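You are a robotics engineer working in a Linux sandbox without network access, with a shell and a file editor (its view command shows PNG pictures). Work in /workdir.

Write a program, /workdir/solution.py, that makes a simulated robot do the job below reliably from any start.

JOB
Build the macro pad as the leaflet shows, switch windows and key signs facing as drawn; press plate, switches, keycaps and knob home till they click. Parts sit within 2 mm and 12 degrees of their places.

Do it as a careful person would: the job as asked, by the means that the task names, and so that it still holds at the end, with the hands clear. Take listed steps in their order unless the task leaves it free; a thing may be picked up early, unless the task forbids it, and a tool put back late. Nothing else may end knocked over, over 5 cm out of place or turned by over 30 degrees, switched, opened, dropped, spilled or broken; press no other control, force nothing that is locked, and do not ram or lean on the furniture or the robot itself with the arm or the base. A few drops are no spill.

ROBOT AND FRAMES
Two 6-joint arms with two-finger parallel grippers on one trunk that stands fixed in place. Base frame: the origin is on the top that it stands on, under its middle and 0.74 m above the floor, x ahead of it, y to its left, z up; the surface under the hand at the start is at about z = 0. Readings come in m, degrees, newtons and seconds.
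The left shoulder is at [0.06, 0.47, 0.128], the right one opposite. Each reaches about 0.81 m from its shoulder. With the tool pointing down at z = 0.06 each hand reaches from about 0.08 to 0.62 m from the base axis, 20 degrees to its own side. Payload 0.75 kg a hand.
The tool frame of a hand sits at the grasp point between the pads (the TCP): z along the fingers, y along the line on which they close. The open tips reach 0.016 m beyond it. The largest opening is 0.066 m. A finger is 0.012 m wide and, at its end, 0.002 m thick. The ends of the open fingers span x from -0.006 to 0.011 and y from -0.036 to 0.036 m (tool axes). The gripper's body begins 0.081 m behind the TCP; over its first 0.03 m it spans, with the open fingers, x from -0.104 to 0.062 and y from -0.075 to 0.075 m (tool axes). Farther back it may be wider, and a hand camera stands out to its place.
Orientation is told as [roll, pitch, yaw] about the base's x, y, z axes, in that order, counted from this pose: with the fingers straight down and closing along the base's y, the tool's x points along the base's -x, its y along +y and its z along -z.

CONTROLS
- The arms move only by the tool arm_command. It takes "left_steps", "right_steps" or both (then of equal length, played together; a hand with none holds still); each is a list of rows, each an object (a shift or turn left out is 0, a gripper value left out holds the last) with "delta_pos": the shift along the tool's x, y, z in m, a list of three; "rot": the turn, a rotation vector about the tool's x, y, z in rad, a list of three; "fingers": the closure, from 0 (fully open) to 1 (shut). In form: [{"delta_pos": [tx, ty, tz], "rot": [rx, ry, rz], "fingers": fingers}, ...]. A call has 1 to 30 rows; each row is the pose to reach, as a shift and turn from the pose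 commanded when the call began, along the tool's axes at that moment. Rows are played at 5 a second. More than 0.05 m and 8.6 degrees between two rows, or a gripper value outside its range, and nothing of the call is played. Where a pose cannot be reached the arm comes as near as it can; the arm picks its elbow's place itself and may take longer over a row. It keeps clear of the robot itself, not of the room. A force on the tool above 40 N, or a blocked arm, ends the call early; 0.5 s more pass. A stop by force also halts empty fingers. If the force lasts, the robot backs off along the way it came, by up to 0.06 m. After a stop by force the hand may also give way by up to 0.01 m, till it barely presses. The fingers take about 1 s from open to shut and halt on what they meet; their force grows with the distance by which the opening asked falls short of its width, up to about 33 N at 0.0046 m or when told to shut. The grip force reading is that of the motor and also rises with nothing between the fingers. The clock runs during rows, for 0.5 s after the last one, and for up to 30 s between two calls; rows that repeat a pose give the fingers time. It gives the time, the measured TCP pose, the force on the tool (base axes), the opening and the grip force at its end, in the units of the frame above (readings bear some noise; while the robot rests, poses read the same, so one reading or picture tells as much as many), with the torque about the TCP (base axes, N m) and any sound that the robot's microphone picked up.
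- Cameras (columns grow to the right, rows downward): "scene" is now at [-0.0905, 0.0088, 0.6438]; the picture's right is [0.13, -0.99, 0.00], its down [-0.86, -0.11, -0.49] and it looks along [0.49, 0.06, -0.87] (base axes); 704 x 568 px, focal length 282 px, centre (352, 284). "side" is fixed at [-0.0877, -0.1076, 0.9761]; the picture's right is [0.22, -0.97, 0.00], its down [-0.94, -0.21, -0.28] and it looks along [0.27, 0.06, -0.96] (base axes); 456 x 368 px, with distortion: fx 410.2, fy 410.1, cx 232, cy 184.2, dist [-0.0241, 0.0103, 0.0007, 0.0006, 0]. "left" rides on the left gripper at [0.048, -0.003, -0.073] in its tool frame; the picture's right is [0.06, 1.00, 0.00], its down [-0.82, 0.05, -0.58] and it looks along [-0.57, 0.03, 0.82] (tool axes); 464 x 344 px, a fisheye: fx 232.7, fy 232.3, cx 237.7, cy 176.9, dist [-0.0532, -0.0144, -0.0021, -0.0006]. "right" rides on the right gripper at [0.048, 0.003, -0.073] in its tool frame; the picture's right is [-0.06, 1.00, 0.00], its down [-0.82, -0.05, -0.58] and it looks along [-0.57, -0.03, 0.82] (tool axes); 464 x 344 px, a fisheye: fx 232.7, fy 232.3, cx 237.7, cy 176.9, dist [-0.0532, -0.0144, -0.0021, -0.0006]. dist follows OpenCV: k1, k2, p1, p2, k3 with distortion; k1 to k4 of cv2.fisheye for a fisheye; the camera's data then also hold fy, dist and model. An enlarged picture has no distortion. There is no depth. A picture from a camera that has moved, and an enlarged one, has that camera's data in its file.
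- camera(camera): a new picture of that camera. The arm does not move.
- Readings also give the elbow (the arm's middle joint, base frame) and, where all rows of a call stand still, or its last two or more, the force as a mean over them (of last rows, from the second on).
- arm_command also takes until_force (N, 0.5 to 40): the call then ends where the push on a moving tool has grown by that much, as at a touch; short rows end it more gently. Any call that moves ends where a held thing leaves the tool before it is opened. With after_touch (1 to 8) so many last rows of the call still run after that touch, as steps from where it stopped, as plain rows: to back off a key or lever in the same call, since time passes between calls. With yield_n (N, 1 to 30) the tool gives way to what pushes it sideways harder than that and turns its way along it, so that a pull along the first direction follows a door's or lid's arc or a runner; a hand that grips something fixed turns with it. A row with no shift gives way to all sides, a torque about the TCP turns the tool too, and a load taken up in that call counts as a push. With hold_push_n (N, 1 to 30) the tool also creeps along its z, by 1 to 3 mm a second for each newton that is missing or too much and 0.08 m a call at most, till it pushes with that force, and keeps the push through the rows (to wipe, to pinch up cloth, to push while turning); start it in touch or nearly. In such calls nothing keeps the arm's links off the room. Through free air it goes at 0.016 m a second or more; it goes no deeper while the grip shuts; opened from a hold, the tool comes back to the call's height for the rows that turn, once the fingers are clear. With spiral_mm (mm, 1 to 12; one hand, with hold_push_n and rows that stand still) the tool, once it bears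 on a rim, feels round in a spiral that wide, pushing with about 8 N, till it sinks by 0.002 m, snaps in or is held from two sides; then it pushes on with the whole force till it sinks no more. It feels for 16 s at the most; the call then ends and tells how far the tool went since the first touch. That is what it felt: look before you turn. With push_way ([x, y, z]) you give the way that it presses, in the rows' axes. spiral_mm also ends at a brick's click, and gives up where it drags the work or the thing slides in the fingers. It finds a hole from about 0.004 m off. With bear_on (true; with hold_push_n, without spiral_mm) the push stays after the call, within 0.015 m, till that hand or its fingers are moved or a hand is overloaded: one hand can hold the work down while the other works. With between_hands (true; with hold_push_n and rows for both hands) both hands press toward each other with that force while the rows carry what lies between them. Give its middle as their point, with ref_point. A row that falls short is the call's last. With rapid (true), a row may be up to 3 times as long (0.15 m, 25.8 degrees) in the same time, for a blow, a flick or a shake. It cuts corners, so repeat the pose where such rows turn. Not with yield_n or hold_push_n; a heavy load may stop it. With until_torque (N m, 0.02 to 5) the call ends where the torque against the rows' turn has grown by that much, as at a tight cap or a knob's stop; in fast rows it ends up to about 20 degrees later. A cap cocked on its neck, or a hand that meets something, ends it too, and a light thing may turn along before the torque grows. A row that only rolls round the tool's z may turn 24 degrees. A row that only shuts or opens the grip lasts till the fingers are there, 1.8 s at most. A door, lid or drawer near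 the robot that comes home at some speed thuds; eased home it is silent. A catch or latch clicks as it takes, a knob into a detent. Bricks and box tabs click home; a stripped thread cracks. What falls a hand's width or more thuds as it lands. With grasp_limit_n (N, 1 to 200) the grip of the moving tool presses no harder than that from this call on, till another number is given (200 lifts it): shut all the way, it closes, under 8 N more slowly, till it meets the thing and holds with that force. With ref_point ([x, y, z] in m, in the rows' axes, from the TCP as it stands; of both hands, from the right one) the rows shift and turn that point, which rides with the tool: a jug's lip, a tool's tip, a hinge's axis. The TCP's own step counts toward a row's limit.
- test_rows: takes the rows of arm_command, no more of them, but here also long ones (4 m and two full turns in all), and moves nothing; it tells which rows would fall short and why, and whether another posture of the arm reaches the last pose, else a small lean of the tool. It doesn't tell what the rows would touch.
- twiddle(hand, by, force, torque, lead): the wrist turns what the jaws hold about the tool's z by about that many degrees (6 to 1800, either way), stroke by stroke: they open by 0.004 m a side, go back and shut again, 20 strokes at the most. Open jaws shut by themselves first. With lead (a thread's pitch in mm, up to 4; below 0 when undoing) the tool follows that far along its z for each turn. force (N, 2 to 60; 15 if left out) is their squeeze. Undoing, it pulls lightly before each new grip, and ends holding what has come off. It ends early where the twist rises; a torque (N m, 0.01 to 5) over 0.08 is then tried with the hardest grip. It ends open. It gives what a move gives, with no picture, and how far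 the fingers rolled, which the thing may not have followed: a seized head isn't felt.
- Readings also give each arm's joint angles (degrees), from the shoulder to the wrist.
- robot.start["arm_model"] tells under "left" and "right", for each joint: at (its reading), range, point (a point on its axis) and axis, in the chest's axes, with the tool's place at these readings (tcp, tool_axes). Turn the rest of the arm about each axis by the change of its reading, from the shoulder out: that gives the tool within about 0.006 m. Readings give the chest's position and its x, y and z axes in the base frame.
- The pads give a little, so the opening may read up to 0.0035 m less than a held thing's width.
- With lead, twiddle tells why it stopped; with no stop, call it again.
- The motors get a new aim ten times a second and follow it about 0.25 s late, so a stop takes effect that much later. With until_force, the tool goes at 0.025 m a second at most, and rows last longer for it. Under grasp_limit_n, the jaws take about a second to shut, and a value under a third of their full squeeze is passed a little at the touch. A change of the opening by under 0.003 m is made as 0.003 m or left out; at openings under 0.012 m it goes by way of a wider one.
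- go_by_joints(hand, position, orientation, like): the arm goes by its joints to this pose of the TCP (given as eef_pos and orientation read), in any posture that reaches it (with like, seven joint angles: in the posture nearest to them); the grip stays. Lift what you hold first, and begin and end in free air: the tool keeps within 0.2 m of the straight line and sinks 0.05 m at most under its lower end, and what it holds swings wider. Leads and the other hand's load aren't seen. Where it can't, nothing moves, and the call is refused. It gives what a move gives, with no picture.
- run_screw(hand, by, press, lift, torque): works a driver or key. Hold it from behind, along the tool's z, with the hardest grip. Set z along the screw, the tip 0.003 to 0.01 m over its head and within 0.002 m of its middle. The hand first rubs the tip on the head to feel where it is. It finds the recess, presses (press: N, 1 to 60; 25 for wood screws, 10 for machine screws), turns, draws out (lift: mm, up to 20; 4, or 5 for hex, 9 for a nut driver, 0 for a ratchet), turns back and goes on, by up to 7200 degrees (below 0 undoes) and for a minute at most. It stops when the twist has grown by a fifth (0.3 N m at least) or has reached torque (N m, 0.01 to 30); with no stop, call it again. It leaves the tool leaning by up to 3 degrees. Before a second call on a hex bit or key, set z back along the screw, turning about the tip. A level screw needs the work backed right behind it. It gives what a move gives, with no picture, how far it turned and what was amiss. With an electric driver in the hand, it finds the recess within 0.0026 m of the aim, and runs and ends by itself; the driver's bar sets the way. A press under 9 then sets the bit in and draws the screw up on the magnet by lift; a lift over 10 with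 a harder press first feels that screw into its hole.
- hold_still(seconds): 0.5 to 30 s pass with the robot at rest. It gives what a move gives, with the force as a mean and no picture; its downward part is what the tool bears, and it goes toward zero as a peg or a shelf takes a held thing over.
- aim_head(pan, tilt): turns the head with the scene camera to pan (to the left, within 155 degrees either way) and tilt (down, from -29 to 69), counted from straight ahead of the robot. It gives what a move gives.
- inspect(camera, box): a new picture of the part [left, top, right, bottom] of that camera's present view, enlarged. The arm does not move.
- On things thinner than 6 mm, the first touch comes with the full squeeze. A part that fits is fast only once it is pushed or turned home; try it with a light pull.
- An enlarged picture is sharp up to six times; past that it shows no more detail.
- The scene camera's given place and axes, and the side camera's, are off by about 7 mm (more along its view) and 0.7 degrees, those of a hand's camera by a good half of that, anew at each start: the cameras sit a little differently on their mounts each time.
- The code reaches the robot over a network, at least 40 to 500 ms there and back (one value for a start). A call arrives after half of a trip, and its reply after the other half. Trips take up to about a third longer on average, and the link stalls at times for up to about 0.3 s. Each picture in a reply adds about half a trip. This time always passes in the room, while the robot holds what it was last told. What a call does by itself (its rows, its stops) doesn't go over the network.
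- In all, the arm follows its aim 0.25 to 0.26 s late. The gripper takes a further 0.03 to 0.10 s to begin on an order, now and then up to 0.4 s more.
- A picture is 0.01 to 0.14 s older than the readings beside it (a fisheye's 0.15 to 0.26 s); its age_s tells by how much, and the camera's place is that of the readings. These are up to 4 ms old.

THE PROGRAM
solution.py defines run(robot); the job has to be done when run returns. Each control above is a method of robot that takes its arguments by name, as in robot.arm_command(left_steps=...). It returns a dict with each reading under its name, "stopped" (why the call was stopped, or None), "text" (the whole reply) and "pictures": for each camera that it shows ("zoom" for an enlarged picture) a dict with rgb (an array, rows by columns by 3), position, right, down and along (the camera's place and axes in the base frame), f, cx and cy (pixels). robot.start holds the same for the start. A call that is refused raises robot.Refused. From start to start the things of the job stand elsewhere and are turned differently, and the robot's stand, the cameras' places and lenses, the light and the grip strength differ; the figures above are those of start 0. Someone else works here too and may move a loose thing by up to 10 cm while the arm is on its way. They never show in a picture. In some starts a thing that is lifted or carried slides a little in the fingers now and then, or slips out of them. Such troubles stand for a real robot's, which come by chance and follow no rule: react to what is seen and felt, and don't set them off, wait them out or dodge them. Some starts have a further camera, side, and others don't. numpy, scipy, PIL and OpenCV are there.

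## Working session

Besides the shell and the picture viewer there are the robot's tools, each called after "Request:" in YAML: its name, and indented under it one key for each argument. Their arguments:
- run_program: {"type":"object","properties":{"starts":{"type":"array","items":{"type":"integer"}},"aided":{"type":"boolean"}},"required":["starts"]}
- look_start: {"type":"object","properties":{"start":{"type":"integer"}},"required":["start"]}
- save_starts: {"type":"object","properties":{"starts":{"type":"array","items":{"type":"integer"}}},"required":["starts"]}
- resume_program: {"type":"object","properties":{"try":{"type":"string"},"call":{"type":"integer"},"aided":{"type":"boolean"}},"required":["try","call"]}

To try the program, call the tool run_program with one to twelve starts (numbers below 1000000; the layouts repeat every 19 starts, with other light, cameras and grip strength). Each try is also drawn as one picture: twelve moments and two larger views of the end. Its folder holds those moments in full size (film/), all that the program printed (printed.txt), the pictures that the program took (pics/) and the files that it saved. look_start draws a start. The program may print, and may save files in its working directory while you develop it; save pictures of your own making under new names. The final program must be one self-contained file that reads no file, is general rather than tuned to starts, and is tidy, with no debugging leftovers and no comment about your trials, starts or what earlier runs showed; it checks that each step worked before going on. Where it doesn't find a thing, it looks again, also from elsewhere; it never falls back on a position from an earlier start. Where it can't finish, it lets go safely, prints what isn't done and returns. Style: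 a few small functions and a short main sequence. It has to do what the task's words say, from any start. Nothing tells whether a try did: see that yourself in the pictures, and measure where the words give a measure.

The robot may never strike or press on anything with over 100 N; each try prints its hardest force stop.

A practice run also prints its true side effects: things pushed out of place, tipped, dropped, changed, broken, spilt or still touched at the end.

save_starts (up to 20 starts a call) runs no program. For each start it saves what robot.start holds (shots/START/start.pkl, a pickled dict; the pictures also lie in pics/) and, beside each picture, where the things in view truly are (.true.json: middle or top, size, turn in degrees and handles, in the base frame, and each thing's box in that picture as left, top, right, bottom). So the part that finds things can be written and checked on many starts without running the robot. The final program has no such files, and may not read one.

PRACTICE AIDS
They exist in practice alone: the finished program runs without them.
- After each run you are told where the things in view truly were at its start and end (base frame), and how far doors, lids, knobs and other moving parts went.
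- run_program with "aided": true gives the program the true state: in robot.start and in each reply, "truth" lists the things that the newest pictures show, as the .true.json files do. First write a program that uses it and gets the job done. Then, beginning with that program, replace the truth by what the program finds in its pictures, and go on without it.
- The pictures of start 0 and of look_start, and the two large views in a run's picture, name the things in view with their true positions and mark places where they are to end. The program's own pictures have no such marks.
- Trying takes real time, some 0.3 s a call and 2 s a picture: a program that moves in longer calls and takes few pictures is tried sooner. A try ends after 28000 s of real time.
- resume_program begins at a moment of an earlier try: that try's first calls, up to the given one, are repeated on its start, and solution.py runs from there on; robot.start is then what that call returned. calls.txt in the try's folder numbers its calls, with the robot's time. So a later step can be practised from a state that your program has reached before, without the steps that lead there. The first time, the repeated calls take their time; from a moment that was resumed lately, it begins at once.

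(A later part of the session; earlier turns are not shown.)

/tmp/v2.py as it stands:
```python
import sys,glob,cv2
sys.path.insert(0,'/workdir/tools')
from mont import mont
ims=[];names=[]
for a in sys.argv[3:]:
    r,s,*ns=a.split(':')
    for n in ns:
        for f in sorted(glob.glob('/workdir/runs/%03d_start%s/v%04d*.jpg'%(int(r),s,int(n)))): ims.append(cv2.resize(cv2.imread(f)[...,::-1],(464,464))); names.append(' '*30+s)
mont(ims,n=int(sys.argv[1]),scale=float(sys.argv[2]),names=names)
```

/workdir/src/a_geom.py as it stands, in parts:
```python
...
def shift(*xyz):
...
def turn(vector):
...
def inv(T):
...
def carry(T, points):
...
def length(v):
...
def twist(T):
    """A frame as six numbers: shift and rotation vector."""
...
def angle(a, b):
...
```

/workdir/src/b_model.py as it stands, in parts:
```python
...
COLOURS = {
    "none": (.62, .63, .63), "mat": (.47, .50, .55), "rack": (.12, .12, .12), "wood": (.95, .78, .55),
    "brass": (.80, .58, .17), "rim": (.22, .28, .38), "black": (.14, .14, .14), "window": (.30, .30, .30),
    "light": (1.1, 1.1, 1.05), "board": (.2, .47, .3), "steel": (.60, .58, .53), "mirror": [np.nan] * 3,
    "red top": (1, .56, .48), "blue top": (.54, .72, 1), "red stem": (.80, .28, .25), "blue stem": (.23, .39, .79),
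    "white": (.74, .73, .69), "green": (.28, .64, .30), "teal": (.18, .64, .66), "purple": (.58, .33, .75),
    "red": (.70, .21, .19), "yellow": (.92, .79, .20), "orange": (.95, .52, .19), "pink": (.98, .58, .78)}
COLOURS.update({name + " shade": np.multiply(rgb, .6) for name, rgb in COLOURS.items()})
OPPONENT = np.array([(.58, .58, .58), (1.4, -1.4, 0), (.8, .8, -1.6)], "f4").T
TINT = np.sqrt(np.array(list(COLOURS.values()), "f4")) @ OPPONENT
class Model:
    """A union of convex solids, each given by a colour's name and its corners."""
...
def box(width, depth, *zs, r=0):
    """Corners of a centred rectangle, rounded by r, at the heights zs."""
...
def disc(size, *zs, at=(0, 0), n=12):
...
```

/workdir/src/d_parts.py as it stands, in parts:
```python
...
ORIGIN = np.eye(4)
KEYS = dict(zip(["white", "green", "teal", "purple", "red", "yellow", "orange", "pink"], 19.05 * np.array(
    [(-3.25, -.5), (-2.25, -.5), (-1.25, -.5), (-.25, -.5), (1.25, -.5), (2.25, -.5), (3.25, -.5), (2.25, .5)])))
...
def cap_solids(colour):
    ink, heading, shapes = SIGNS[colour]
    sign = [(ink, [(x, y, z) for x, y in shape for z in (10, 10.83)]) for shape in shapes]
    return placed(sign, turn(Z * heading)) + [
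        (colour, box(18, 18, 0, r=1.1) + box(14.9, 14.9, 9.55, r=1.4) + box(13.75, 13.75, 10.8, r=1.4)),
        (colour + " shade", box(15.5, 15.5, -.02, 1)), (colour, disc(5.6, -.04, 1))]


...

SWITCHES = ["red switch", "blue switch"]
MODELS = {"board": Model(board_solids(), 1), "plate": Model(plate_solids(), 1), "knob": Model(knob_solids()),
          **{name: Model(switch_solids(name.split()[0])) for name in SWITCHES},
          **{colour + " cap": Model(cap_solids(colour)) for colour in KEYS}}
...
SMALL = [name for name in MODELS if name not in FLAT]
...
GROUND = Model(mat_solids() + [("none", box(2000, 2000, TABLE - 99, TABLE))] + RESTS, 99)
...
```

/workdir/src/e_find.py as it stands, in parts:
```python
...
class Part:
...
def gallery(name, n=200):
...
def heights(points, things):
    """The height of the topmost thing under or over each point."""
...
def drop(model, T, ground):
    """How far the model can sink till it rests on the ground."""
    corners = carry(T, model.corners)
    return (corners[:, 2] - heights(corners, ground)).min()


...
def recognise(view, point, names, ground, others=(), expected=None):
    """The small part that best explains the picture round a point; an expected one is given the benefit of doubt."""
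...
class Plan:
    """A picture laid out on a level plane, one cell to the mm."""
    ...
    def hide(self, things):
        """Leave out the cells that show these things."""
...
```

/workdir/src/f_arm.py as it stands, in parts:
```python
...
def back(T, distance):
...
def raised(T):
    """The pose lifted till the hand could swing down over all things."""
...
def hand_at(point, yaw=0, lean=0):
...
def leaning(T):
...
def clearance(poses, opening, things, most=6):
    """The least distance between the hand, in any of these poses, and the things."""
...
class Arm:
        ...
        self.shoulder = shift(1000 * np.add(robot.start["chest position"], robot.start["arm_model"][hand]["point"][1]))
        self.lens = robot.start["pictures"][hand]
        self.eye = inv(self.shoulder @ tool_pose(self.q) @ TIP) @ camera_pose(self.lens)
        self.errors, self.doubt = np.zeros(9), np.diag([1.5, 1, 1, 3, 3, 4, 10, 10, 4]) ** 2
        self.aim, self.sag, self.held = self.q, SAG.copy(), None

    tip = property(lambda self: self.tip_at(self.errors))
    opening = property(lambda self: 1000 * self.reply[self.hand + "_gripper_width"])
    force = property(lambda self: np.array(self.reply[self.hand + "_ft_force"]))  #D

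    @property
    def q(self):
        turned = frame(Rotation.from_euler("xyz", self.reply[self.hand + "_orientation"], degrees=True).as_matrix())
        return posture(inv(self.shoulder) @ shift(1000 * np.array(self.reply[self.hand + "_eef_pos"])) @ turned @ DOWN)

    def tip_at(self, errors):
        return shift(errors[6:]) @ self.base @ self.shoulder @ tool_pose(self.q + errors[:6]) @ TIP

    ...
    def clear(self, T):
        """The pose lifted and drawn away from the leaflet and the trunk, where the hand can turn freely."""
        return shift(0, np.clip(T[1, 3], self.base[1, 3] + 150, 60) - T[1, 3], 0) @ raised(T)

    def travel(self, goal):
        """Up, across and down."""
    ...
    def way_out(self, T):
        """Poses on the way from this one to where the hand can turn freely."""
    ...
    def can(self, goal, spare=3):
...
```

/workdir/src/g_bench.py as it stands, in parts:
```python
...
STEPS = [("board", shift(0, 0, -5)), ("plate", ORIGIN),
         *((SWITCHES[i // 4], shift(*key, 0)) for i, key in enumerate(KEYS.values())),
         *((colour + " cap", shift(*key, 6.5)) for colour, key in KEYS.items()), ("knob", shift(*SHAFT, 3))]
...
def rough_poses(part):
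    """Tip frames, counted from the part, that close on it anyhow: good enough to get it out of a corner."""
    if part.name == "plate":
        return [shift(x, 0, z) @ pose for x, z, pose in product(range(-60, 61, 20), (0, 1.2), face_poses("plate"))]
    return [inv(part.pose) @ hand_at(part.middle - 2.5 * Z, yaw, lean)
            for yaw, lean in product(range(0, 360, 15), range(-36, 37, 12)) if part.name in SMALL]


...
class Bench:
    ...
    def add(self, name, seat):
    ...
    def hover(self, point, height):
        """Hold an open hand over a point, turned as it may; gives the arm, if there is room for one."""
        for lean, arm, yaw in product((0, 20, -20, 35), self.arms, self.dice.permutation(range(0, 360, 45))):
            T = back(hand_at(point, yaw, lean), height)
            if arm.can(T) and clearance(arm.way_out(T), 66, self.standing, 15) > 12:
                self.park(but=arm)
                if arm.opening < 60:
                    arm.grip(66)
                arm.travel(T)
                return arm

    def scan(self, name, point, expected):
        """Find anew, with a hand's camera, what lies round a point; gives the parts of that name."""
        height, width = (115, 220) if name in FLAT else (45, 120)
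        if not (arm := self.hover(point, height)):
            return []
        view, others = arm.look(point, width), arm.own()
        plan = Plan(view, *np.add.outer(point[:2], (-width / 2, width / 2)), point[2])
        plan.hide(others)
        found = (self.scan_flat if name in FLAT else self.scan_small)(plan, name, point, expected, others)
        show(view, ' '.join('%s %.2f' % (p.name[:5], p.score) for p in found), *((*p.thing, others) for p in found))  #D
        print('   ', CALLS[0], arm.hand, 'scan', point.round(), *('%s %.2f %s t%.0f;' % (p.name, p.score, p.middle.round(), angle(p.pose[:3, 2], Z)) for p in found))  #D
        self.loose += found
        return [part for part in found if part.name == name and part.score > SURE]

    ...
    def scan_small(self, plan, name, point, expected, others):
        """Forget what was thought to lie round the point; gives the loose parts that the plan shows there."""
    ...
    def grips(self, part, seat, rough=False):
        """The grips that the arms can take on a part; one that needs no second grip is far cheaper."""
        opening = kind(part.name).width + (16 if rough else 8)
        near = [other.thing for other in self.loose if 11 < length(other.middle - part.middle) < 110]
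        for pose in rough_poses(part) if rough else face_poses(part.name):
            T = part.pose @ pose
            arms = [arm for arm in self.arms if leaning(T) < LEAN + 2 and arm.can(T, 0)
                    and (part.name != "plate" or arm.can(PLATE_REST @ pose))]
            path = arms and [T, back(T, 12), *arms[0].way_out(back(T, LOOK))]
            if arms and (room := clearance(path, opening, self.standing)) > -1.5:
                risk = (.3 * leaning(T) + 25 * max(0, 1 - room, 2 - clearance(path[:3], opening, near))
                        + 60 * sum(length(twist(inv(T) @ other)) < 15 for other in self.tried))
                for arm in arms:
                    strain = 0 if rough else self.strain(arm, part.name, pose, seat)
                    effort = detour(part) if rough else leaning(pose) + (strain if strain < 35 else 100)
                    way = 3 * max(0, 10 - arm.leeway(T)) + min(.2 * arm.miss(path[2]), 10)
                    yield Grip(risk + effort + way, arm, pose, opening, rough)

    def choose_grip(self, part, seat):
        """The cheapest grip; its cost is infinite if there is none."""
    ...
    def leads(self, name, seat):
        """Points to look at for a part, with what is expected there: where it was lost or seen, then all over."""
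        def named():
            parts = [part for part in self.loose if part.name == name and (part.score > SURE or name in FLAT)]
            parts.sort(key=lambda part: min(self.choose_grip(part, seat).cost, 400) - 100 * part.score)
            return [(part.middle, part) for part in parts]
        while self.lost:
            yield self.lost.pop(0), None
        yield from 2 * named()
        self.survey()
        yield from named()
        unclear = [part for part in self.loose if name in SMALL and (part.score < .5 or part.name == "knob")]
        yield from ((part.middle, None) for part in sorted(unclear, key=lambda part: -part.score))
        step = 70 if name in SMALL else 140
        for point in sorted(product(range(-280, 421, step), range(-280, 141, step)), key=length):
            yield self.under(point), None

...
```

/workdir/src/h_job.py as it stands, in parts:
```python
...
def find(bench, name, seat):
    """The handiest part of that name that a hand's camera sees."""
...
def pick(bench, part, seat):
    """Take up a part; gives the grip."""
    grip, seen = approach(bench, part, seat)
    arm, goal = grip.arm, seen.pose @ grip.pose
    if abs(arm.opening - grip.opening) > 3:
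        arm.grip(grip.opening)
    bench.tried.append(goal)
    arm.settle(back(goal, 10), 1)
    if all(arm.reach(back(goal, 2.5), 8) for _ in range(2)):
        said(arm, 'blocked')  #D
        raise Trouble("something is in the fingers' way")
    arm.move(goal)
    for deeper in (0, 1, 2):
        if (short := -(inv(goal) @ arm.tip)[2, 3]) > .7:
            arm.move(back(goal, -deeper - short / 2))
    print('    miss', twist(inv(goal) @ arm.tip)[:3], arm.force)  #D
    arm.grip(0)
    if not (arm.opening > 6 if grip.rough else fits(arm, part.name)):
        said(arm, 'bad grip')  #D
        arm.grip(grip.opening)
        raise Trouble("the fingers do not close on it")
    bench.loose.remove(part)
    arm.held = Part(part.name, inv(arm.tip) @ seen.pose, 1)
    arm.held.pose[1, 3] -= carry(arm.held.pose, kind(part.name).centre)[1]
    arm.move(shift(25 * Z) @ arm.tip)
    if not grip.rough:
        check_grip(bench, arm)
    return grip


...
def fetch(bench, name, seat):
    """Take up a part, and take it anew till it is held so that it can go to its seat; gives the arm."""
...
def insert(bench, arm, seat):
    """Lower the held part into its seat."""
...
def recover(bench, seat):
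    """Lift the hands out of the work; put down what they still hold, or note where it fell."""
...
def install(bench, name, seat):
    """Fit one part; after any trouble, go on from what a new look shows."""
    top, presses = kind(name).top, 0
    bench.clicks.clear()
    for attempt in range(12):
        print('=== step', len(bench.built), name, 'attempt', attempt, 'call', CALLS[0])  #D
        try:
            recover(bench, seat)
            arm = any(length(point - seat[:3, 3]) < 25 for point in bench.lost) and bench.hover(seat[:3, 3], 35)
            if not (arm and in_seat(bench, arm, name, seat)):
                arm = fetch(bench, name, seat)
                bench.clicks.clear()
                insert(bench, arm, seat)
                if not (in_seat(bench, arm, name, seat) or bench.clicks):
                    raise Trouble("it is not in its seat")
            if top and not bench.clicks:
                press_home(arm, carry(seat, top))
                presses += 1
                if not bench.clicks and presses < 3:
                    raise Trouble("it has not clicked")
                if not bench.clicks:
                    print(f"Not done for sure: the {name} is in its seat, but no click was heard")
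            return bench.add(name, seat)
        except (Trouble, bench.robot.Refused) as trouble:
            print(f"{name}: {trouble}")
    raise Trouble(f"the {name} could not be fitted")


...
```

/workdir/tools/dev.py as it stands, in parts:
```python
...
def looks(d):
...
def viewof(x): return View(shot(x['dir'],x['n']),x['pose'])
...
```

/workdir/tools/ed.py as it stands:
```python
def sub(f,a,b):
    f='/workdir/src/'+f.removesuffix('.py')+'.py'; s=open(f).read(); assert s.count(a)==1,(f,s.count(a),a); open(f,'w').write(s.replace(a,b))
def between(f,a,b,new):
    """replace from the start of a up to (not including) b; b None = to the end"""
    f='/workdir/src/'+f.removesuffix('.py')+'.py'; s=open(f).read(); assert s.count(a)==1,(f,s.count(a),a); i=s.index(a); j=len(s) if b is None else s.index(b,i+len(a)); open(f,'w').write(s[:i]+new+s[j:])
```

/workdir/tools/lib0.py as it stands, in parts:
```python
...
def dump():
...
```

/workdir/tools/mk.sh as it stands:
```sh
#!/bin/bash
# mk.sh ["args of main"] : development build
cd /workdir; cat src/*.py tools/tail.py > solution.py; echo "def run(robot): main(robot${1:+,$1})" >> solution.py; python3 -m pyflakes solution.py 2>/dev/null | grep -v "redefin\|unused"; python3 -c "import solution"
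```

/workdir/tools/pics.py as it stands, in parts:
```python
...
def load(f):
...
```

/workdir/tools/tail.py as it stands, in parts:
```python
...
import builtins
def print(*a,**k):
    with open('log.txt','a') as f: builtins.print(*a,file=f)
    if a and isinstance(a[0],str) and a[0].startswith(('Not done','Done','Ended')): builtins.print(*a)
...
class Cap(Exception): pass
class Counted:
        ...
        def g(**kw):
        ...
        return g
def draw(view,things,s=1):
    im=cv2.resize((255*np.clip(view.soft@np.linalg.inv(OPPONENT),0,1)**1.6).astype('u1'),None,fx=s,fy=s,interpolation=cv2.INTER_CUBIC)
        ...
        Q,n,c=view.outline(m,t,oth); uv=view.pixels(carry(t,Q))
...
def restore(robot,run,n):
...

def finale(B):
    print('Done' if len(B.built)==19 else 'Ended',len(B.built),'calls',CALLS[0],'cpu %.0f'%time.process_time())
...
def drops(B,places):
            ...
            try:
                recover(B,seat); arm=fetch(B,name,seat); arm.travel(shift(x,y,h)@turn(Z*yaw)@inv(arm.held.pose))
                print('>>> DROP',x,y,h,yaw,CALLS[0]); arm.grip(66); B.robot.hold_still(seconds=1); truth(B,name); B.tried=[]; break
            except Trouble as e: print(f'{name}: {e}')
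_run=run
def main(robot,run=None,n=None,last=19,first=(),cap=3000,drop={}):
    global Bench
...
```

View /tmp/a.png

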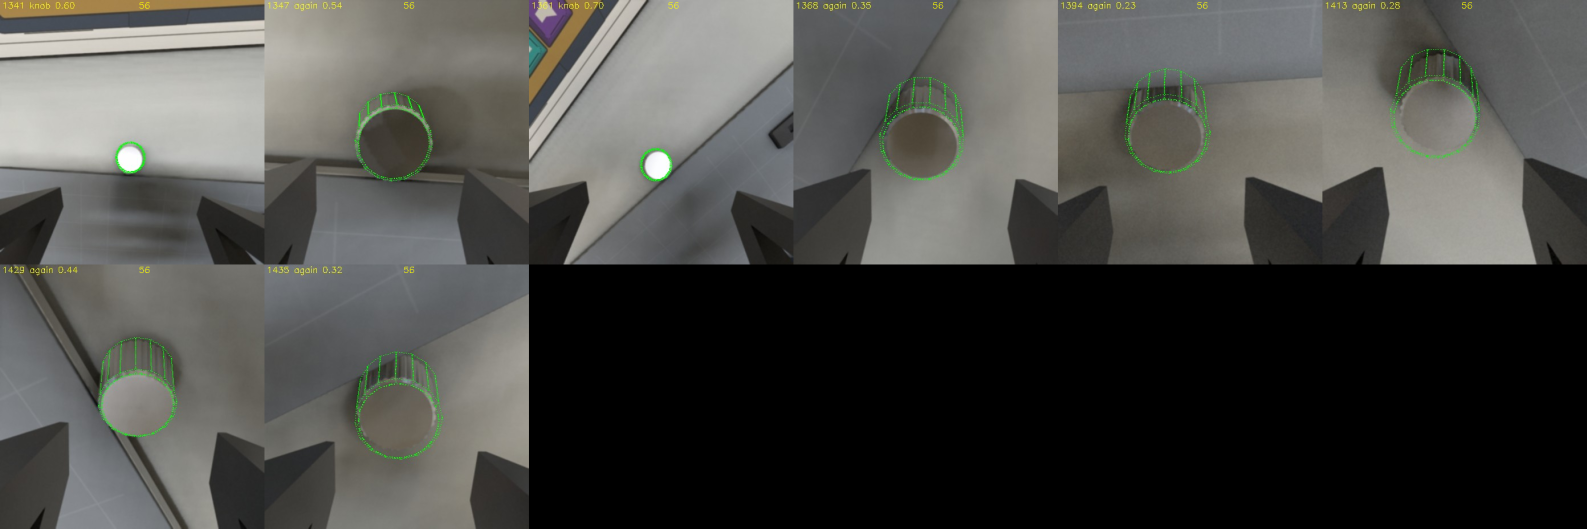

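```bash
cd /workdir; cat > /tmp/caps.py <<'EOF'
exec(open('/workdir/tools/dev.py').read())
import re
# collect cap looks: (dir, call, name, point, kind, tilt, score)
def collect(pattern):
    out=[]
    for d in sorted(glob.glob(pattern)):
        try: L=open(d+'/log.txt').read().split('\n')
        except OSError: continue
        name=None; last=None
        for l in L:
            if l.startswith('=== step'): name=l.split('attempt')[0].split(None,3)[3].strip()
            w=l.split()
            if len(w)>2 and w[2]=='scan':
                for m in re.finditer(r'(\w+ cap) (\d\.\d\d) \[([^\]]*)\] t(\d+);',l):
                    p=np.array(m[3].split(),float)
                    out.append((d,int(w[0]),m[1],p,'scan',int(m[4]),float(m[2])))
                    if m[1]==name: last=(p,int(m[4]))
            if len(w)>2 and w[1]=='again' and name.endswith('cap') and last:
                out.append((d,int(w[0]),name,last[0],'again',last[1],float(w[-2])))
    return out
D=collect('/workdir/runs/043_*')+collect('/workdir/runs/03[0-8]_*')
pickle.dump(D,open('/tmp/caps.pkl','wb'))
from collections import Counter
print(Counter((x[0].split('/')[-1][:3],x[4],'up' if x[5]<40 else 'side' if x[5]<140 else 'down') for x in D))
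for k in ('scan','again'):
  for lo,hi in ((0,40),(40,140),(140,181)): print(k,lo,np.percentile([x[6] for x in D if x[4]==k and lo<=x[5]<hi],[0,10,50,90]))
EOF
python3 /tmp/caps.py
```

```text
Counter({('043', 'scan', 'up'): 143, ('043', 'again', 'up'): 112, ('034', 'scan', 'up'): 110, ('034', 'again', 'up'): 90, ('030', 'scan', 'up'): 46, ('030', 'again', 'up'): 31, ('031', 'again', 'up'): 20, ('043', 'scan', 'down'): 18, ('031', 'scan', 'up'): 18, ('034', 'scan', 'down'): 16, ('043', 'scan', 'side'): 15, ('034', 'again', 'down'): 15, ('031', 'scan', 'down'): 14, ('043', 'again', 'down'): 13, ('034', 'again', 'side'): 13, ('043', 'again', 'side'): 12, ('034', 'scan', 'side'): 12, ('038', 'scan', 'up'): 12, ('030', 'scan', 'down'): 9, ('038', 'again', 'up'): 9, ('030', 'again', 'side'): 6, ('037', 'again', 'up'): 6, ('030', 'scan', 'side'): 5, ('030', 'again', 'down'): 4, ('031', 'scan', 'side'): 3, ('036', 'scan', 'up'): 3, ('037', 'scan', 'up'): 3, ('031', 'again', 'side'): 1, ('037', 'scan', 'down'): 1, ('037', 'again', 'down'): 1, ('037', 'scan', 'side'): 1, ('037', 'again', 'side'): 1, ('038', 'scan', 'down'): 1, ('038', 'again', 'down'): 1, ('038', 'scan', 'side'): 1, ('038', 'again', 'side'): 1})
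scan 0 [0.41 0.67 0.86 0.97]
scan 40 [0.33 0.41 0.66 0.86]
scan 140 [0.42 0.52 0.7  0.85]
again 0 [0.38 0.62 0.76 0.85]
again 40 [0.07 0.35 0.49 0.63]
again 140 [0.16 0.29 0.55 0.75]
```

```bash
cd /workdir; cat > /tmp/caps2.py <<'EOF'
exec(open('/workdir/tools/dev.py').read())
D=[x for x in pickle.load(open('/tmp/caps.pkl','rb')) if x[5]>40 and x[0].split('/')[-1][:3] in('043','034','031','030')]
ground=[(GROUND,ORIGIN)]
Ls={}
V=[]
for d,n,name,p,k,t,s in D:
    if d not in Ls: Ls[d]={x['n']:x for x in looks(d)}
    if n not in Ls[d]: continue
    try: V.append((viewof(Ls[d][n]),Ls[d][n]['own'],name,p,k,t,d.split('/')[-1],n))
    except Exception as e: pass
print(len(V))
def variant(shade,ring,rim,body):
    global TINT
    for c in KEYS:
        COLOURS[c+' shade']=np.multiply(COLOURS[c],shade); COLOURS[c+' rim']=np.minimum(np.multiply(COLOURS[c],rim),1.2)
    TINT=np.sqrt(np.array(list(COLOURS.values()),'f4'))@OPPONENT
    for c in KEYS:
        S=cap_solids(c)[:-2]
        S+=[(c+' rim',box(18,18,-.01,0,r=1.1))] if rim!=1 else []
        S+=[(c+' shade',box(15.5,15.5,-.02,1)),(c+' rim',disc(5.6,-.04,1))]
        if ring: S+=[(c+' shade',disc(ring,-.06,1))]
        MODELS[c+' cap']=Model(S)
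    gallery.cache_clear()
for par in eval(sys.argv[1]):
    variant(*par); R=[]
    for v,own,name,p,k,t,d,n in V:
        q=recognise(v,p,[name],ground,own); tt=angle(q.pose[:3,2],Z)
        R.append((k=='scan',t>140,q.score,abs(tt-(180 if t>140 else 102))<15))
    R=np.array(R,float); print(par,end=' ')
    for a in (1,0):
        for b in (1,0):
            r=R[(R[:,0]==a)&(R[:,1]==b)]; print('| %s %s'%(('again','scan')[a],('side','down')[b]),np.percentile(r[:,2],[5,25,50]),'ok %.2f'%r[:,3].mean(),end=' ')
    print(flush=True)
EOF
(OMP_NUM_THREADS=1 timeout 560 python3 /tmp/caps2.py "[(.6,0,1,1),(.6,3.7,1,1),(.45,3.7,1,1)]" > /tmp/c1.txt 2>&1 &  OMP_NUM_THREADS=1 timeout 560 python3 /tmp/caps2.py "[(.6,3.7,1.3,1),(.7,3.7,1.6,1),(.8,3.7,2,1)]" > /tmp/c2.txt 2>&1; wait); cat /tmp/c1.txt /tmp/c2.txt
```

```text
133
(0.6, 0, 1, 1) | scan down [0.46 0.62 0.67] ok 1.00 | scan side [0.29 0.45 0.53] ok 0.90 | again down [0.16 0.23 0.39] ok 0.68 | again side [0.15 0.19 0.42] ok 0.52 
(0.6, 3.7, 1, 1) | scan down [0.47 0.63 0.69] ok 1.00 | scan side [0.29 0.45 0.53] ok 0.93 | again down [0.16 0.23 0.39] ok 0.61 | again side [0.15 0.18 0.26] ok 0.56 
(0.45, 3.7, 1, 1) | scan down [0.42 0.61 0.7 ] ok 1.00 | scan side [0.28 0.42 0.52] ok 0.93 | again down [0.17 0.22 0.34] ok 0.61 | again side [0.15 0.18 0.21] ok 0.56 
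133
(0.6, 3.7, 1.3, 1) | scan down [0.58 0.66 0.7 ] ok 1.00 | scan side [0.33 0.48 0.54] ok 0.93 | again down [0.11 0.34 0.52] ok 0.79 | again side [0.14 0.22 0.46] ok 0.64 
(0.7, 3.7, 1.6, 1) | scan down [0.55 0.62 0.66] ok 1.00 | scan side [0.29 0.48 0.51] ok 0.97 | again down [0.15 0.42 0.5 ] ok 0.89 | again side [0.13 0.29 0.45] ok 0.72 
(0.8, 3.7, 2, 1) | scan down [0.42 0.52 0.56] ok 1.00 | scan side [0.26 0.43 0.51] ok 0.90 | again down [0.11 0.37 0.47] ok 0.82 | again side [0.24 0.32 0.46] ok 0.76 
```

```bash
cd /workdir; cat > /tmp/caps3.py <<'EOF'
exec(open('/workdir/tools/dev.py').read())
D=[x for x in pickle.load(open('/tmp/caps.pkl','rb')) if x[0].split('/')[-1][:3] in('043','034')]
D=[x for x in D if (x[5]<40 and x[4]=='again' and '043' in x[0]) == (sys.argv[1]=='up') and (sys.argv[1]=='up' or x[5]>40)]
ground=[(GROUND,ORIGIN)]
Ls={};V=[]
for d,n,name,p,k,t,s in D:
    if d not in Ls: Ls[d]={x['n']:x for x in looks(d)}
    if n in Ls[d]: V.append((viewof(Ls[d][n]),Ls[d][n]['own'],name,p,k,t,d.split('/')[-1],n))
print(len(V))
def variant(shade,ring,rim):
    global TINT
    for c in KEYS:
        COLOURS[c+' shade']=np.multiply(COLOURS[c],shade); COLOURS[c+' rim']=np.multiply(COLOURS[c],rim)
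    TINT=np.sqrt(np.array(list(COLOURS.values()),'f4'))@OPPONENT
    for c in KEYS:
        S=cap_solids(c)[:-2]
        S+=[(c+' rim',box(18,18,0,r=1.1)+box(15.5,15.5,-.015))] if rim!=1 else []
        S+=[(c+' shade',box(15.5,15.5,-.02,1)),(c+' rim',disc(5.6,-.04,1))]
        if ring: S+=[(c+' shade',disc(ring,-.06,1))]
        MODELS[c+' cap']=Model(S)
    gallery.cache_clear()
first=None
for par in [(.6,0,1),(.6,3.7,1.3),(.6,3.7,1.45)]:
    variant(*par); R=[];Q=[]
    for v,own,name,p,k,t,d,n in V:
        q=recognise(v,p,[name],ground,own); tt=angle(q.pose[:3,2],Z); Q.append(q)
        R.append((k=='scan',t>140,q.score,abs(tt-(180 if t>140 else 102 if t>40 else 0))<15,drop(*q.thing,ground)))
    R=np.array(R,float); print(par,end=' ')
    for a in (1,0):
        for b in (1,0):
            r=R[(R[:,0]==a)&(R[:,1]==b)]
            if len(r): print('| %s %s'%(('again','scan')[a],('side','down')[b]),np.percentile(r[:,2],[5,25,50]),'ok %.2f'%r[:,3].mean(),'drop',np.percentile(r[r[:,3]>0,4],[10,50,90]),end=' ')
    print(flush=True)
    if first is None: first=Q
    else: print('   diff',np.percentile(np.abs([twist(inv(a.pose)@b.pose) for a,b in zip(first,Q)]),[50,90],axis=0))
EOF
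(OMP_NUM_THREADS=1 timeout 560 python3 /tmp/caps3.py up > /tmp/c1.txt 2>&1 &  OMP_NUM_THREADS=1 timeout 560 python3 /tmp/caps3.py down > /tmp/c2.txt 2>&1; wait); cat /tmp/c1.txt /tmp/c2.txt
```

```text
112
(0.6, 0, 1) | again side [0.46 0.6  0.66] ok 0.99 drop [-0.43  0.79  2.18] 
(0.6, 3.7, 1.3) | again side [0.45 0.63 0.7 ] ok 0.99 drop [-0.71  0.73  2.09] 
   diff [[0.01 0.   0.05 0.03 0.05 0.03]
 [0.1  0.06 0.41 0.41 0.53 0.18]]
(0.6, 3.7, 1.45) | again side [0.45 0.63 0.7 ] ok 0.99 drop [-0.71  0.73  2.09] 
   diff [[0.01 0.   0.05 0.03 0.05 0.03]
 [0.1  0.06 0.41 0.42 0.53 0.18]]
112
(0.6, 0, 1) | scan down [0.44 0.58 0.66] ok 1.00 drop [-1.67  0.24  1.68] | scan side [0.39 0.48 0.54] ok 0.96 drop [-1.74  0.35  2.81] | again down [0.16 0.23 0.39] ok 0.68 drop [-1.62  0.28  1.81] | again side [0.15 0.19 0.41] ok 0.50 drop [-3.26  1.86  3.33] 
(0.6, 3.7, 1.3) | scan down [0.57 0.64 0.69] ok 1.00 drop [-0.51  1.16  2.64] | scan side [0.35 0.48 0.54] ok 0.96 drop [-1.27  0.97  3.67] | again down [0.1  0.33 0.51] ok 0.82 drop [-0.43  0.55  1.94] | again side [0.14 0.21 0.41] ok 0.58 drop [-8.07  1.05  3.1 ] 
   diff [[  0.16   0.14   0.36   0.55   1.    89.75]
 [  2.13   2.11   2.99  16.78  15.04 179.8 ]]
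(0.6, 3.7, 1.45) | scan down [0.58 0.65 0.69] ok 1.00 drop [-0.53  1.21  2.78] | scan side [0.35 0.48 0.54] ok 0.96 drop [-1.28  1.06  3.76] | again down [0.11 0.39 0.51] ok 0.86 drop [-0.17  0.6   1.93] | again side [0.12 0.24 0.42] ok 0.62 drop [-6.27  1.03  2.99] 
   diff [[  0.2    0.15   0.44   0.6    1.    89.25]
 [  2.63   4.96   3.85  21.9   33.02 178.49]]
```

```bash
cd /workdir; rm -rf old/src10; cp -r src old/src10; python3 - <<'EOF'
import sys; sys.path.insert(0,'tools')
from ed import *
sub('b_model','''COLOURS.update({name + " shade": np.multiply(rgb, .6) for name, rgb in COLOURS.items()})
''','''COLOURS.update({f"{name} {tone}": np.multiply(rgb, factor)
                for name, rgb in COLOURS.items() for tone, factor in (("shade", .6), ("lit", 1.45))})
''')
sub('d_parts','''        (colour + " shade", box(15.5, 15.5, -.02, 1)), (colour, disc(5.6, -.04, 1))]
''','''        (colour + " lit", box(18, 18, 0, r=1.1) + box(15.5, 15.5, -.015)),
        (colour + " shade", box(15.5, 15.5, -.02, 1)),
        (colour + " lit", disc(5.6, -.04, 1)), (colour + " shade", disc(3.7, -.06, 1))]
''')
sub('e_find','''    """How far the model can sink till it rests on the ground."""
    corners = carry(T, model.corners)
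    return (corners[:, 2] - heights(corners, ground)).min()
''','''    """How far the model can sink till it rests on the ground under its middle."""
    corners, inner = carry(T, model.corners), carry(T, (model.corners + model.middle) / 2)
    return (corners[:, 2] - heights(inner, ground)).min()
''')
sub('f_arm','''    force = property(lambda self: np.array(self.reply[self.hand + "_ft_force"]))  #D
''','''    force = property(lambda self: np.array(self.reply[self.hand + "_ft_force"]))
''')
sub('f_arm','''        return shift(0, np.clip(T[1, 3], self.base[1, 3] + 150, 60) - T[1, 3], 0) @ raised(T)
''','''        (x, y), side = (T - self.base)[:2, 3], -np.sign(self.shoulder[1, 3])
        ahead = np.clip(y, 150, 60 - self.base[1, 3]) - y
        return shift(side * max(0, min(ahead / 2, 200 - side * x)), ahead, 0) @ raised(T)
''')
sub('g_bench','''        for lean, arm, yaw in product((0, 20, -20, 35), self.arms, self.dice.permutation(range(0, 360, 45))):
            T = back(hand_at(point, yaw, lean), height)
            if arm.can(T) and clearance''','''        yaws = self.dice.permutation(range(0, 360, 45))
        for lean, spare, arm, yaw in product((0, 20, -20, 35), (12, 3), self.arms, yaws):
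            T = back(hand_at(point, yaw, lean), height)
            if arm.can(T, spare) and clearance''')
sub('g_bench','(part.score < .5 or part.name == "knob")','(part.score < .7 or part.name == "knob")')
sub('h_job','''        if (short := -(inv(goal) @ arm.tip)[2, 3]) > .7:''','''        if (short := -(inv(goal) @ arm.tip)[2, 3]) > .7 and arm.force[2] < 6:''')
sub('h_job','for attempt in range(12):','for attempt in range(20):')
EOF
cat > /tmp/f5.py <<'EOF'
exec(open('/workdir/tools/dev.py').read())
exec(open('/workdir/tools/tail.py').read().split('def finale')[0].replace("def print(","def _p(").replace('def draw(','def _d('))
class R: start=None; Refused=Exception
def redo(run,state,n,name,pt,expected=None):
    B=restore(R,run,state); x={x['n']:x for x in looks('/workdir/runs/'+run)}[n]; v=viewof(x); pt=np.array(pt,float)
    plan=Plan(v,*np.add.outer(pt[:2],(-60,60)),pt[2]); plan.hide(x['own'])
    f=B.scan_small(plan,name,pt,expected,x['own']); B.loose+=f
    print(run,n,*('%s %.2f %s t%.0f;' % (p.name, p.score, p.middle.round(), angle(p.pose[:3, 2], Z)) for p in f),flush=True)
    return B,f,x,v
if len(sys.argv)>1:
  for n,pt in ((1341,(53,134,-12)),(1361,(53,139,-18)),(1385,(48,137,-12)),(1403,(51,141,-12)),(1422,(50,140,-12))): B,f,x,v=redo('043_start56',1305,n,'knob',pt)
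  for n in (1347,1368,1394,1413,1429,1435):
    x={x['n']:x for x in looks('/workdir/runs/043_start56')}[n]; p=recognise(viewof(x),np.array([51,141,-17.]),['knob'],B.ground,x['own']); print(n,p.middle,p.score)
  redo('043_start59',359,371,'red switch',(177,134,-12))
  for n,pt in ((1107,(232,-127,-20)),(1492,(231,-132,-24))): redo('043_start61',1088,n,'white cap',pt)
  B,f,x,v=redo('043_start63',727,747,'white cap',(240,-176,-20))
  for n in (748,784,787): redo('043_start49',711,n,'green cap',(53,-48,-14))
EOF
python3 /tmp/f5.py 1; python3 /tmp/v2.py 4 0.8 43:63:747:1118:1144 43:59:408
```

```text
043_start56 1341 knob 0.69 [ 53. 140. -22.] t0;
043_start56 1361 knob 0.80 [ 52. 139. -22.] t0;
043_start56 1385 knob 0.78 [ 52. 139. -22.] t0;
043_start56 1403 knob 0.82 [ 52. 139. -22.] t0;
043_start56 1422 knob 0.83 [ 52. 139. -22.] t0;
1347 [ 52.71 139.18 -21.83] 0.5422991639552435
1368 [ 52.5  140.49 -22.21] 0.5644375397912519
1394 [ 55.78 140.08 -21.8 ] 0.39609049208304914
1413 [ 56.42 140.29 -20.73] 0.3715640268484365
1429 [ 52.27 140.07 -21.18] 0.451090030284702
1435 [ 52.05 140.77 -21.94] 0.47546340999241554
043_start59 371 blue switch 0.59 [196. 146. -20.] t32; red switch 0.37 [180. 139. -22.] t123;
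043_start61 1107 knob 0.53 [ 229. -131.  -20.] t90;
043_start61 1492 knob 0.58 [ 231. -130.  -20.] t90;
043_start63 747 knob 0.47 [ 242. -176.  -20.] t90;
043_start49 748 orange cap 0.83 [ 61. -76. -14.] t2; green cap 0.57 [ 53. -48. -14.] t178; knob 0.44 [ 88. -58. -10.] t90;
043_start49 784 orange cap 0.80 [ 59. -76. -14.] t1; green cap 0.42 [ 51. -47. -14.] t180;
043_start49 787 orange cap 0.73 [ 60. -76. -14.] t3; green cap 0.45 [ 52. -47. -14.] t178;
```

View /tmp/a.png

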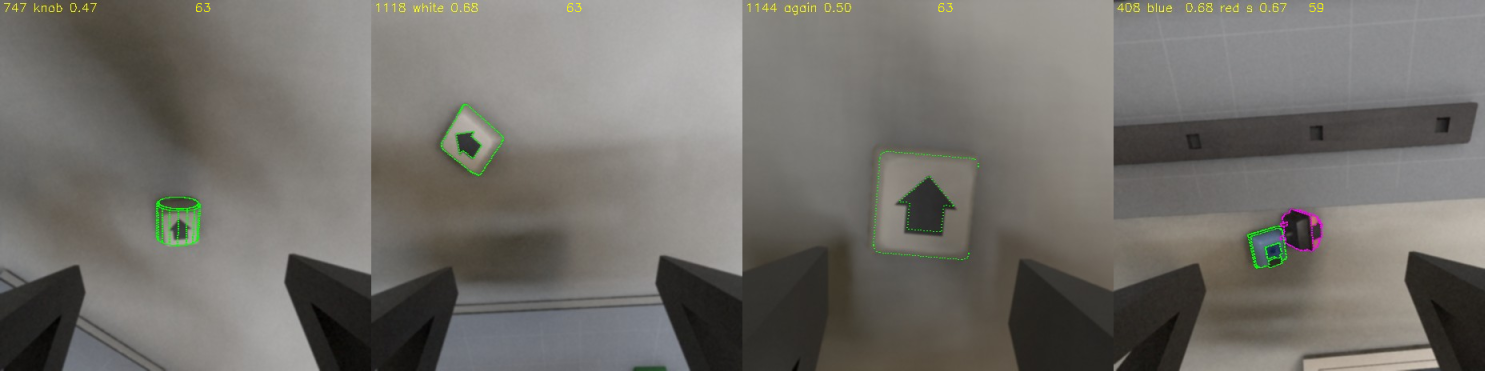

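```bash
cd /workdir; cat > /tmp/f6.py <<'EOF'
import sys; sys.argv=sys.argv[:1]
exec(open('/tmp/f5.py').read())
for n in (408,439,460):
    B,f,x,v=redo('043_start59',359,n,'red switch',(180,139,-22))
    part=[p for p in f if p.name=='red switch'][0]; seat=STEPS[5][1]
    near=[o.thing for o in B.loose if 11<length(o.middle-part.middle)<110]
    print('face',sorted((round(g.cost),round(leaning(part.pose@g.pose))) for g in B.grips(part,seat))[:5])
    for depth in (-2.5,0,2,3.5):
      for opening in (31.6,27):
        out=[]
        for yaw,lean in product(range(0,360,15),range(-36,37,12)):
            T=hand_at(part.middle+depth*Z,yaw,lean)
            if B.arms[1].can(T,0):
                a=clearance([T,back(T,12)],opening,B.standing); b=clearance([T,back(T,12)],opening,near)
                pts=carry(inv(T)@part.pose,part.model.corners); w=np.ptp(pts[pts[:,2]<0,1])
                out.append((round(min(a,b),1),round(a,1),round(b,1),yaw,lean,round(w,1)))
        print(depth,opening,[tuple(map(float,o)) for o in sorted(out)[::-1][:3]])
EOF
python3 /tmp/f6.py
```

```text
043_start59 408 blue switch 0.68 [195. 147. -20.] t32; red switch 0.58 [179. 140. -22.] t123;
face []
-2.5 31.6 [(-1.6, -1.1, -1.6, 255.0, -12.0, 18.8), (-1.9, -1.9, -1.9, 255.0, 0.0, 18.8), (-2.0, -2.0, -1.9, 90.0, -36.0, 18.7)]
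-2.5 27 [(-1.9, -1.3, -1.9, 75.0, 0.0, 18.8), (-1.9, -1.9, -1.6, 75.0, -12.0, 18.8), (-2.0, -1.8, -2.0, 75.0, 12.0, 18.8)]
0 31.6 [(-1.3, -1.3, -0.8, 240.0, -24.0, 18.8), (-1.3, -1.3, -0.9, 60.0, 24.0, 18.8), (-1.4, -1.2, -1.4, 240.0, -36.0, 18.8)]
0 27 [(-1.4, -0.7, -1.4, 75.0, -12.0, 18.8), (-1.4, -0.9, -1.4, 255.0, 12.0, 18.8), (-1.5, -1.2, -1.5, 240.0, -24.0, 18.8)]
2 31.6 [(-0.4, -0.4, 1.7, 240.0, -12.0, 18.7), (-0.5, 0.1, -0.5, 60.0, 36.0, 18.8), (-0.6, -0.6, 6.0, 225.0, 0.0, 18.4)]
2 27 [(-0.1, -0.1, 1.0, 240.0, -12.0, 18.7), (-0.6, -0.6, 6.0, 210.0, 0.0, 17.0), (-0.6, -0.6, 6.0, 195.0, 0.0, 15.4)]
3.5 31.6 [(0.9, 0.9, 6.0, 225.0, 0.0, 15.1), (0.9, 0.9, 6.0, 210.0, 0.0, 15.2), (0.9, 0.9, 6.0, 195.0, 0.0, 15.4)]
3.5 27 [(1.1, 1.1, 1.6, 240.0, -12.0, 15.9), (0.9, 0.9, 6.0, 210.0, 0.0, 15.2), (0.9, 0.9, 6.0, 195.0, 0.0, 15.4)]
043_start59 439 blue switch 0.60 [194. 146. -20.] t30; knob 0.37 [181. 138. -22.] t180;Traceback (most recent call last):
  File "/tmp/f6.py", line 5, in <module>
    part=[p for p in f if p.name=='red switch'][0]; seat=STEPS[5][1]
         ~~~~~~~~~~~~~~~~~~~~~~~~~~~~~~~~~~~~~~^^^
IndexError: list index out of range
```

```bash
cd /workdir; python3 - <<'EOF'
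import sys; sys.path.insert(0,'tools')
from ed import *
sub('g_bench','''    return [inv(part.pose) @ hand_at(part.middle - 2.5 * Z, yaw, lean)
            for yaw, lean in product(range(0, 360, 15), range(-36, 37, 12)) if part.name in SMALL]
''','''    return [inv(part.pose) @ hand_at(part.middle + height * Z, yaw, lean)
            for height, yaw, lean in product((-2.5, 3), range(0, 360, 15), range(-36, 37, 12)) if part.name in SMALL]
''')
sub('g_bench','''                        + 60 * sum(length''','''                        + 12 * rough * np.clip(T[2, 3] - part.middle[2], 0, 3)
                        + 60 * sum(length''')
sub('g_bench','''        yield from ((part.middle, None) for part in sorted(unclear, key=lambda part: -part.score))
''','''        unclear.sort(key=lambda part: -part.score)
        yield from ((part.middle, None) for part in unclear[:6] + unclear)
''')
EOF
cat > /tmp/f6.py <<'EOF'
import sys; sys.argv=sys.argv[:1]
exec(open('/tmp/f5.py').read())
B,f,x,v=redo('043_start59',359,408,'red switch',(180,139,-22))
part=[p for p in f if p.name=='red switch'][0]; seat=STEPS[5][1]
t=time.time(); g=B.choose_grip(part,seat); print(g.cost,g.arm.hand,twist(part.pose@g.pose),g.rough,time.time()-t)
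B=restore(R,'043_start60',1084)
for pos,tilt in (((73,-245),0),((114,-289),105),((114,-289),0),((60,-180),0),((-80,-260),0),((0,-170),0),((344,-144),0)):
    T=shift(*pos,0)@turn(Z*40)@turn(X*tilt); T=shift(-Z*drop(MODELS['yellow cap'],T,B.ground))@T
    p=Part('yellow cap',T,1); g=B.choose_grip(p,STEPS[15][1]); print(pos,tilt,round(g.cost,1),g.arm and (g.arm.hand,g.rough,twist(T@g.pose),g.arm.clear(T@g.pose)[:3,3]))
EOF
python3 /tmp/f6.py; ls runs/043_start60/state* runs/043_start59/state* | tr '\n' ' '
```

```text
043_start59 408 blue switch 0.68 [195. 147. -20.] t32; red switch 0.58 [179. 140. -22.] t123;
321.9821050582193 right [179.31 140.02 -19.15 150.08  86.65 -15.77] True 1.141071081161499
(73, -245) 0 160.1 ('right', True, array([  73.  , -245.  ,  -26.55,    0.  , -156.  ,    0.  ]), array([150.97, -89.06,  73.67]))
(114, -289) 105 187.7 ('right', False, array([ 114.59, -289.71,  -22.75, -141.33,   65.91,   50.05]), array([199.22, -89.06, 103.14]))
(114, -289) 0 40.1 ('right', False, array([ 113.77, -289.19,  -28.02,   57.67, -158.45,    6.06]), array([199.22, -89.06,  59.72]))
(60, -180) 0 160.1 ('right', True, array([  60.  , -180.  ,  -26.55,   20.38, -154.81,    4.33]), array([105.47, -89.06,  73.67]))
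(-80, -260) 0 160.1 ('left', True, array([ -80.  , -260.  ,  -26.55,  154.91,  -64.16,   32.93]), array([-165.47,  -89.06,   73.67]))
(0, -170) 0 160.1 ('left', True, array([   0.  , -170.  ,  -26.55,  114.04, -114.04,   24.24]), array([-40.47, -89.06,  73.67]))
(344, -144) 0 160.1 ('right', True, array([ 344.  , -144.  ,  -26.55,  154.91,  -64.16,   32.93]), array([344.  , -89.06,  73.67]))
runs/043_start59/state0058.pkl runs/043_start59/state0096.pkl runs/043_start59/state0145.pkl runs/043_start59/state0192.pkl runs/043_start59/state0273.pkl runs/043_start59/state0359.pkl runs/043_start59/state0678.pkl runs/043_start59/state0715.pkl runs/043_start59/state0756.pkl runs/043_start59/state0816.pkl runs/043_start59/state0939.pkl runs/043_start59/state1054.pkl runs/043_start59/state1124.pkl runs/043_start59/state1170.pkl runs/043_start59/state1230.pkl runs/043_start59/state1294.pkl runs/043_start59/state1341.pkl runs/043_start59/state1387.pkl runs/043_start59/state1456.pkl runs/043_start59/state1515.pkl runs/043_start60/state0058.pkl runs/043_start60/state0120.pkl runs/043_start60/state0189.pkl runs/043_start60/state0263.pkl runs/043_start60/state0326.pkl runs/043_start60/state0416.pkl runs/043_start60/state0516.pkl runs/043_start60/state0668.pkl runs/043_start60/state0729.pkl runs/043_start60/state0779.pkl runs/043_start60/state0836.pkl runs/043_start60/state0885.pkl runs/043_start60/state0929.pkl runs/043_start60/state0983.pkl runs/043_start60/state1039.pkl runs/043_start60/state1084.pkl runs/043_start60/state1546.pkl 
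```

```bash
cd /workdir; python3 - <<'EOF'
s=open('tools/tail.py').read()
s=s.replace("recover(B,seat); arm=fetch(B,name,seat); arm.travel(shift(x,y,h)@turn(Z*yaw)@inv(arm.held.pose))",
"""recover(B,seat)
                if yaw is None:
                    arm=pick(B,find(B,name,seat),seat).arm
                    arm.travel(max((hand_at((x,y,h),a,l) for a in range(0,360,30) for l in (0,20,-20)),key=lambda T:arm.can(T)*100+clearance(arm.way_out(T),66,B.fixed[1:],30)-.1*leaning(T)))
                else: arm=fetch(B,name,seat); arm.travel(shift(x,y,h)@turn(Z*yaw)@inv(arm.held.pose))""")
s=s.replace("_run=run\n","    if places and yaw is None: recover(B,seat); raise Cap()\n_run=run\n")
open('tools/tail.py','w').write(s)
EOF
tools/mk.sh "run='043_start60',n=58,first=(15,),cap=700,drop={0:[(114,-289,0,None),(85,-265,0,None),(130,-300,0,None),(95,-220,0,None),(100,-60,0,None)]}"
```

```text
(no output)
```

Request:
resume_program:
  try: "043_start60"
  call: 58
  aided: true

```text
start 60: the program ran to its end; ended at 1710 s after 647 calls; force stops 0; side effects: none; picture: runs/044_start60/film.png
truly, at the start (base frame, m): green circuit board middle [0.145, 0.184, 0.021], turned -174.0 degrees; brass switch plate middle [0.3, 0.195, 0.018], turned -90.0 degrees; red pad switch middle [0.383, 0.008, 0.009], turned 61.0 degrees; red pad switch middle [0.364, -0.111, 0.019], turned -164.0 degrees; red pad switch middle [0.417, -0.157, 0.008], turned 151.0 degrees; red pad switch middle [0.38, -0.292, 0.009], turned 179.0 degrees; blue pad switch middle [0.316, -0.13, 0.019], turned -90.0 degrees; blue pad switch middle [0.331, 0.036, 0.019], turned 50.0 degrees; blue pad switch middle [0.316, -0.039, 0.019], turned 141.0 degrees; blue pad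 switch middle [0.268, -0.235, 0.019], turned 2.0 degrees; white pad keycap middle [0.145, -0.162, 0.016], turned -19.0 degrees; green pad keycap middle [0.225, -0.185, 0.016], turned -153.0 degrees; teal pad keycap middle [0.107, -0.267, 0.006], turned -90.0 degrees; purple pad keycap middle [0.109, -0.115, 0.006], turned -135.0 degrees; red pad keycap middle [0.224, -0.258, 0.016], turned 144.0 degrees; yellow pad keycap middle [-0.005, -0.074, 0.006], turned 40.0 degrees
truly, at the end (base frame, m): green circuit board middle [0.145, 0.184, 0.021], turned -174.0 degrees; brass switch plate middle [0.3, 0.195, 0.018], turned -90.0 degrees; red pad switch middle [0.383, 0.008, 0.009], turned 61.0 degrees; red pad switch middle [0.364, -0.111, 0.019], turned -164.0 degrees; red pad switch middle [0.417, -0.157, 0.008], turned 151.0 degrees; red pad switch middle [0.38, -0.292, 0.009], turned 179.0 degrees; blue pad switch middle [0.316, -0.13, 0.019], turned -90.0 degrees; blue pad switch middle [0.331, 0.036, 0.019], turned 50.0 degrees; blue pad switch middle [0.316, -0.039, 0.019], turned 141.0 degrees; blue pad switch middle [0.268, -0.235, 0.019], turned 2.0 degrees; white pad keycap middle [0.145, -0.162, 0.016], turned -19.0 degrees; green pad keycap middle [0.225, -0.185, 0.016], turned -153.0 degrees; teal pad keycap middle [0.107, -0.267, 0.006], turned -90.0 degrees; purple pad keycap middle [0.109, -0.115, 0.006], turned -135.0 degrees; red pad keycap middle [0.224, -0.258, 0.016], turned 144.0 degrees; yellow pad keycap middle [-0.012, -0.166, 0.006], turned 33.0 degrees
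Not done 
Ended 0 calls 704 cpu 724
```

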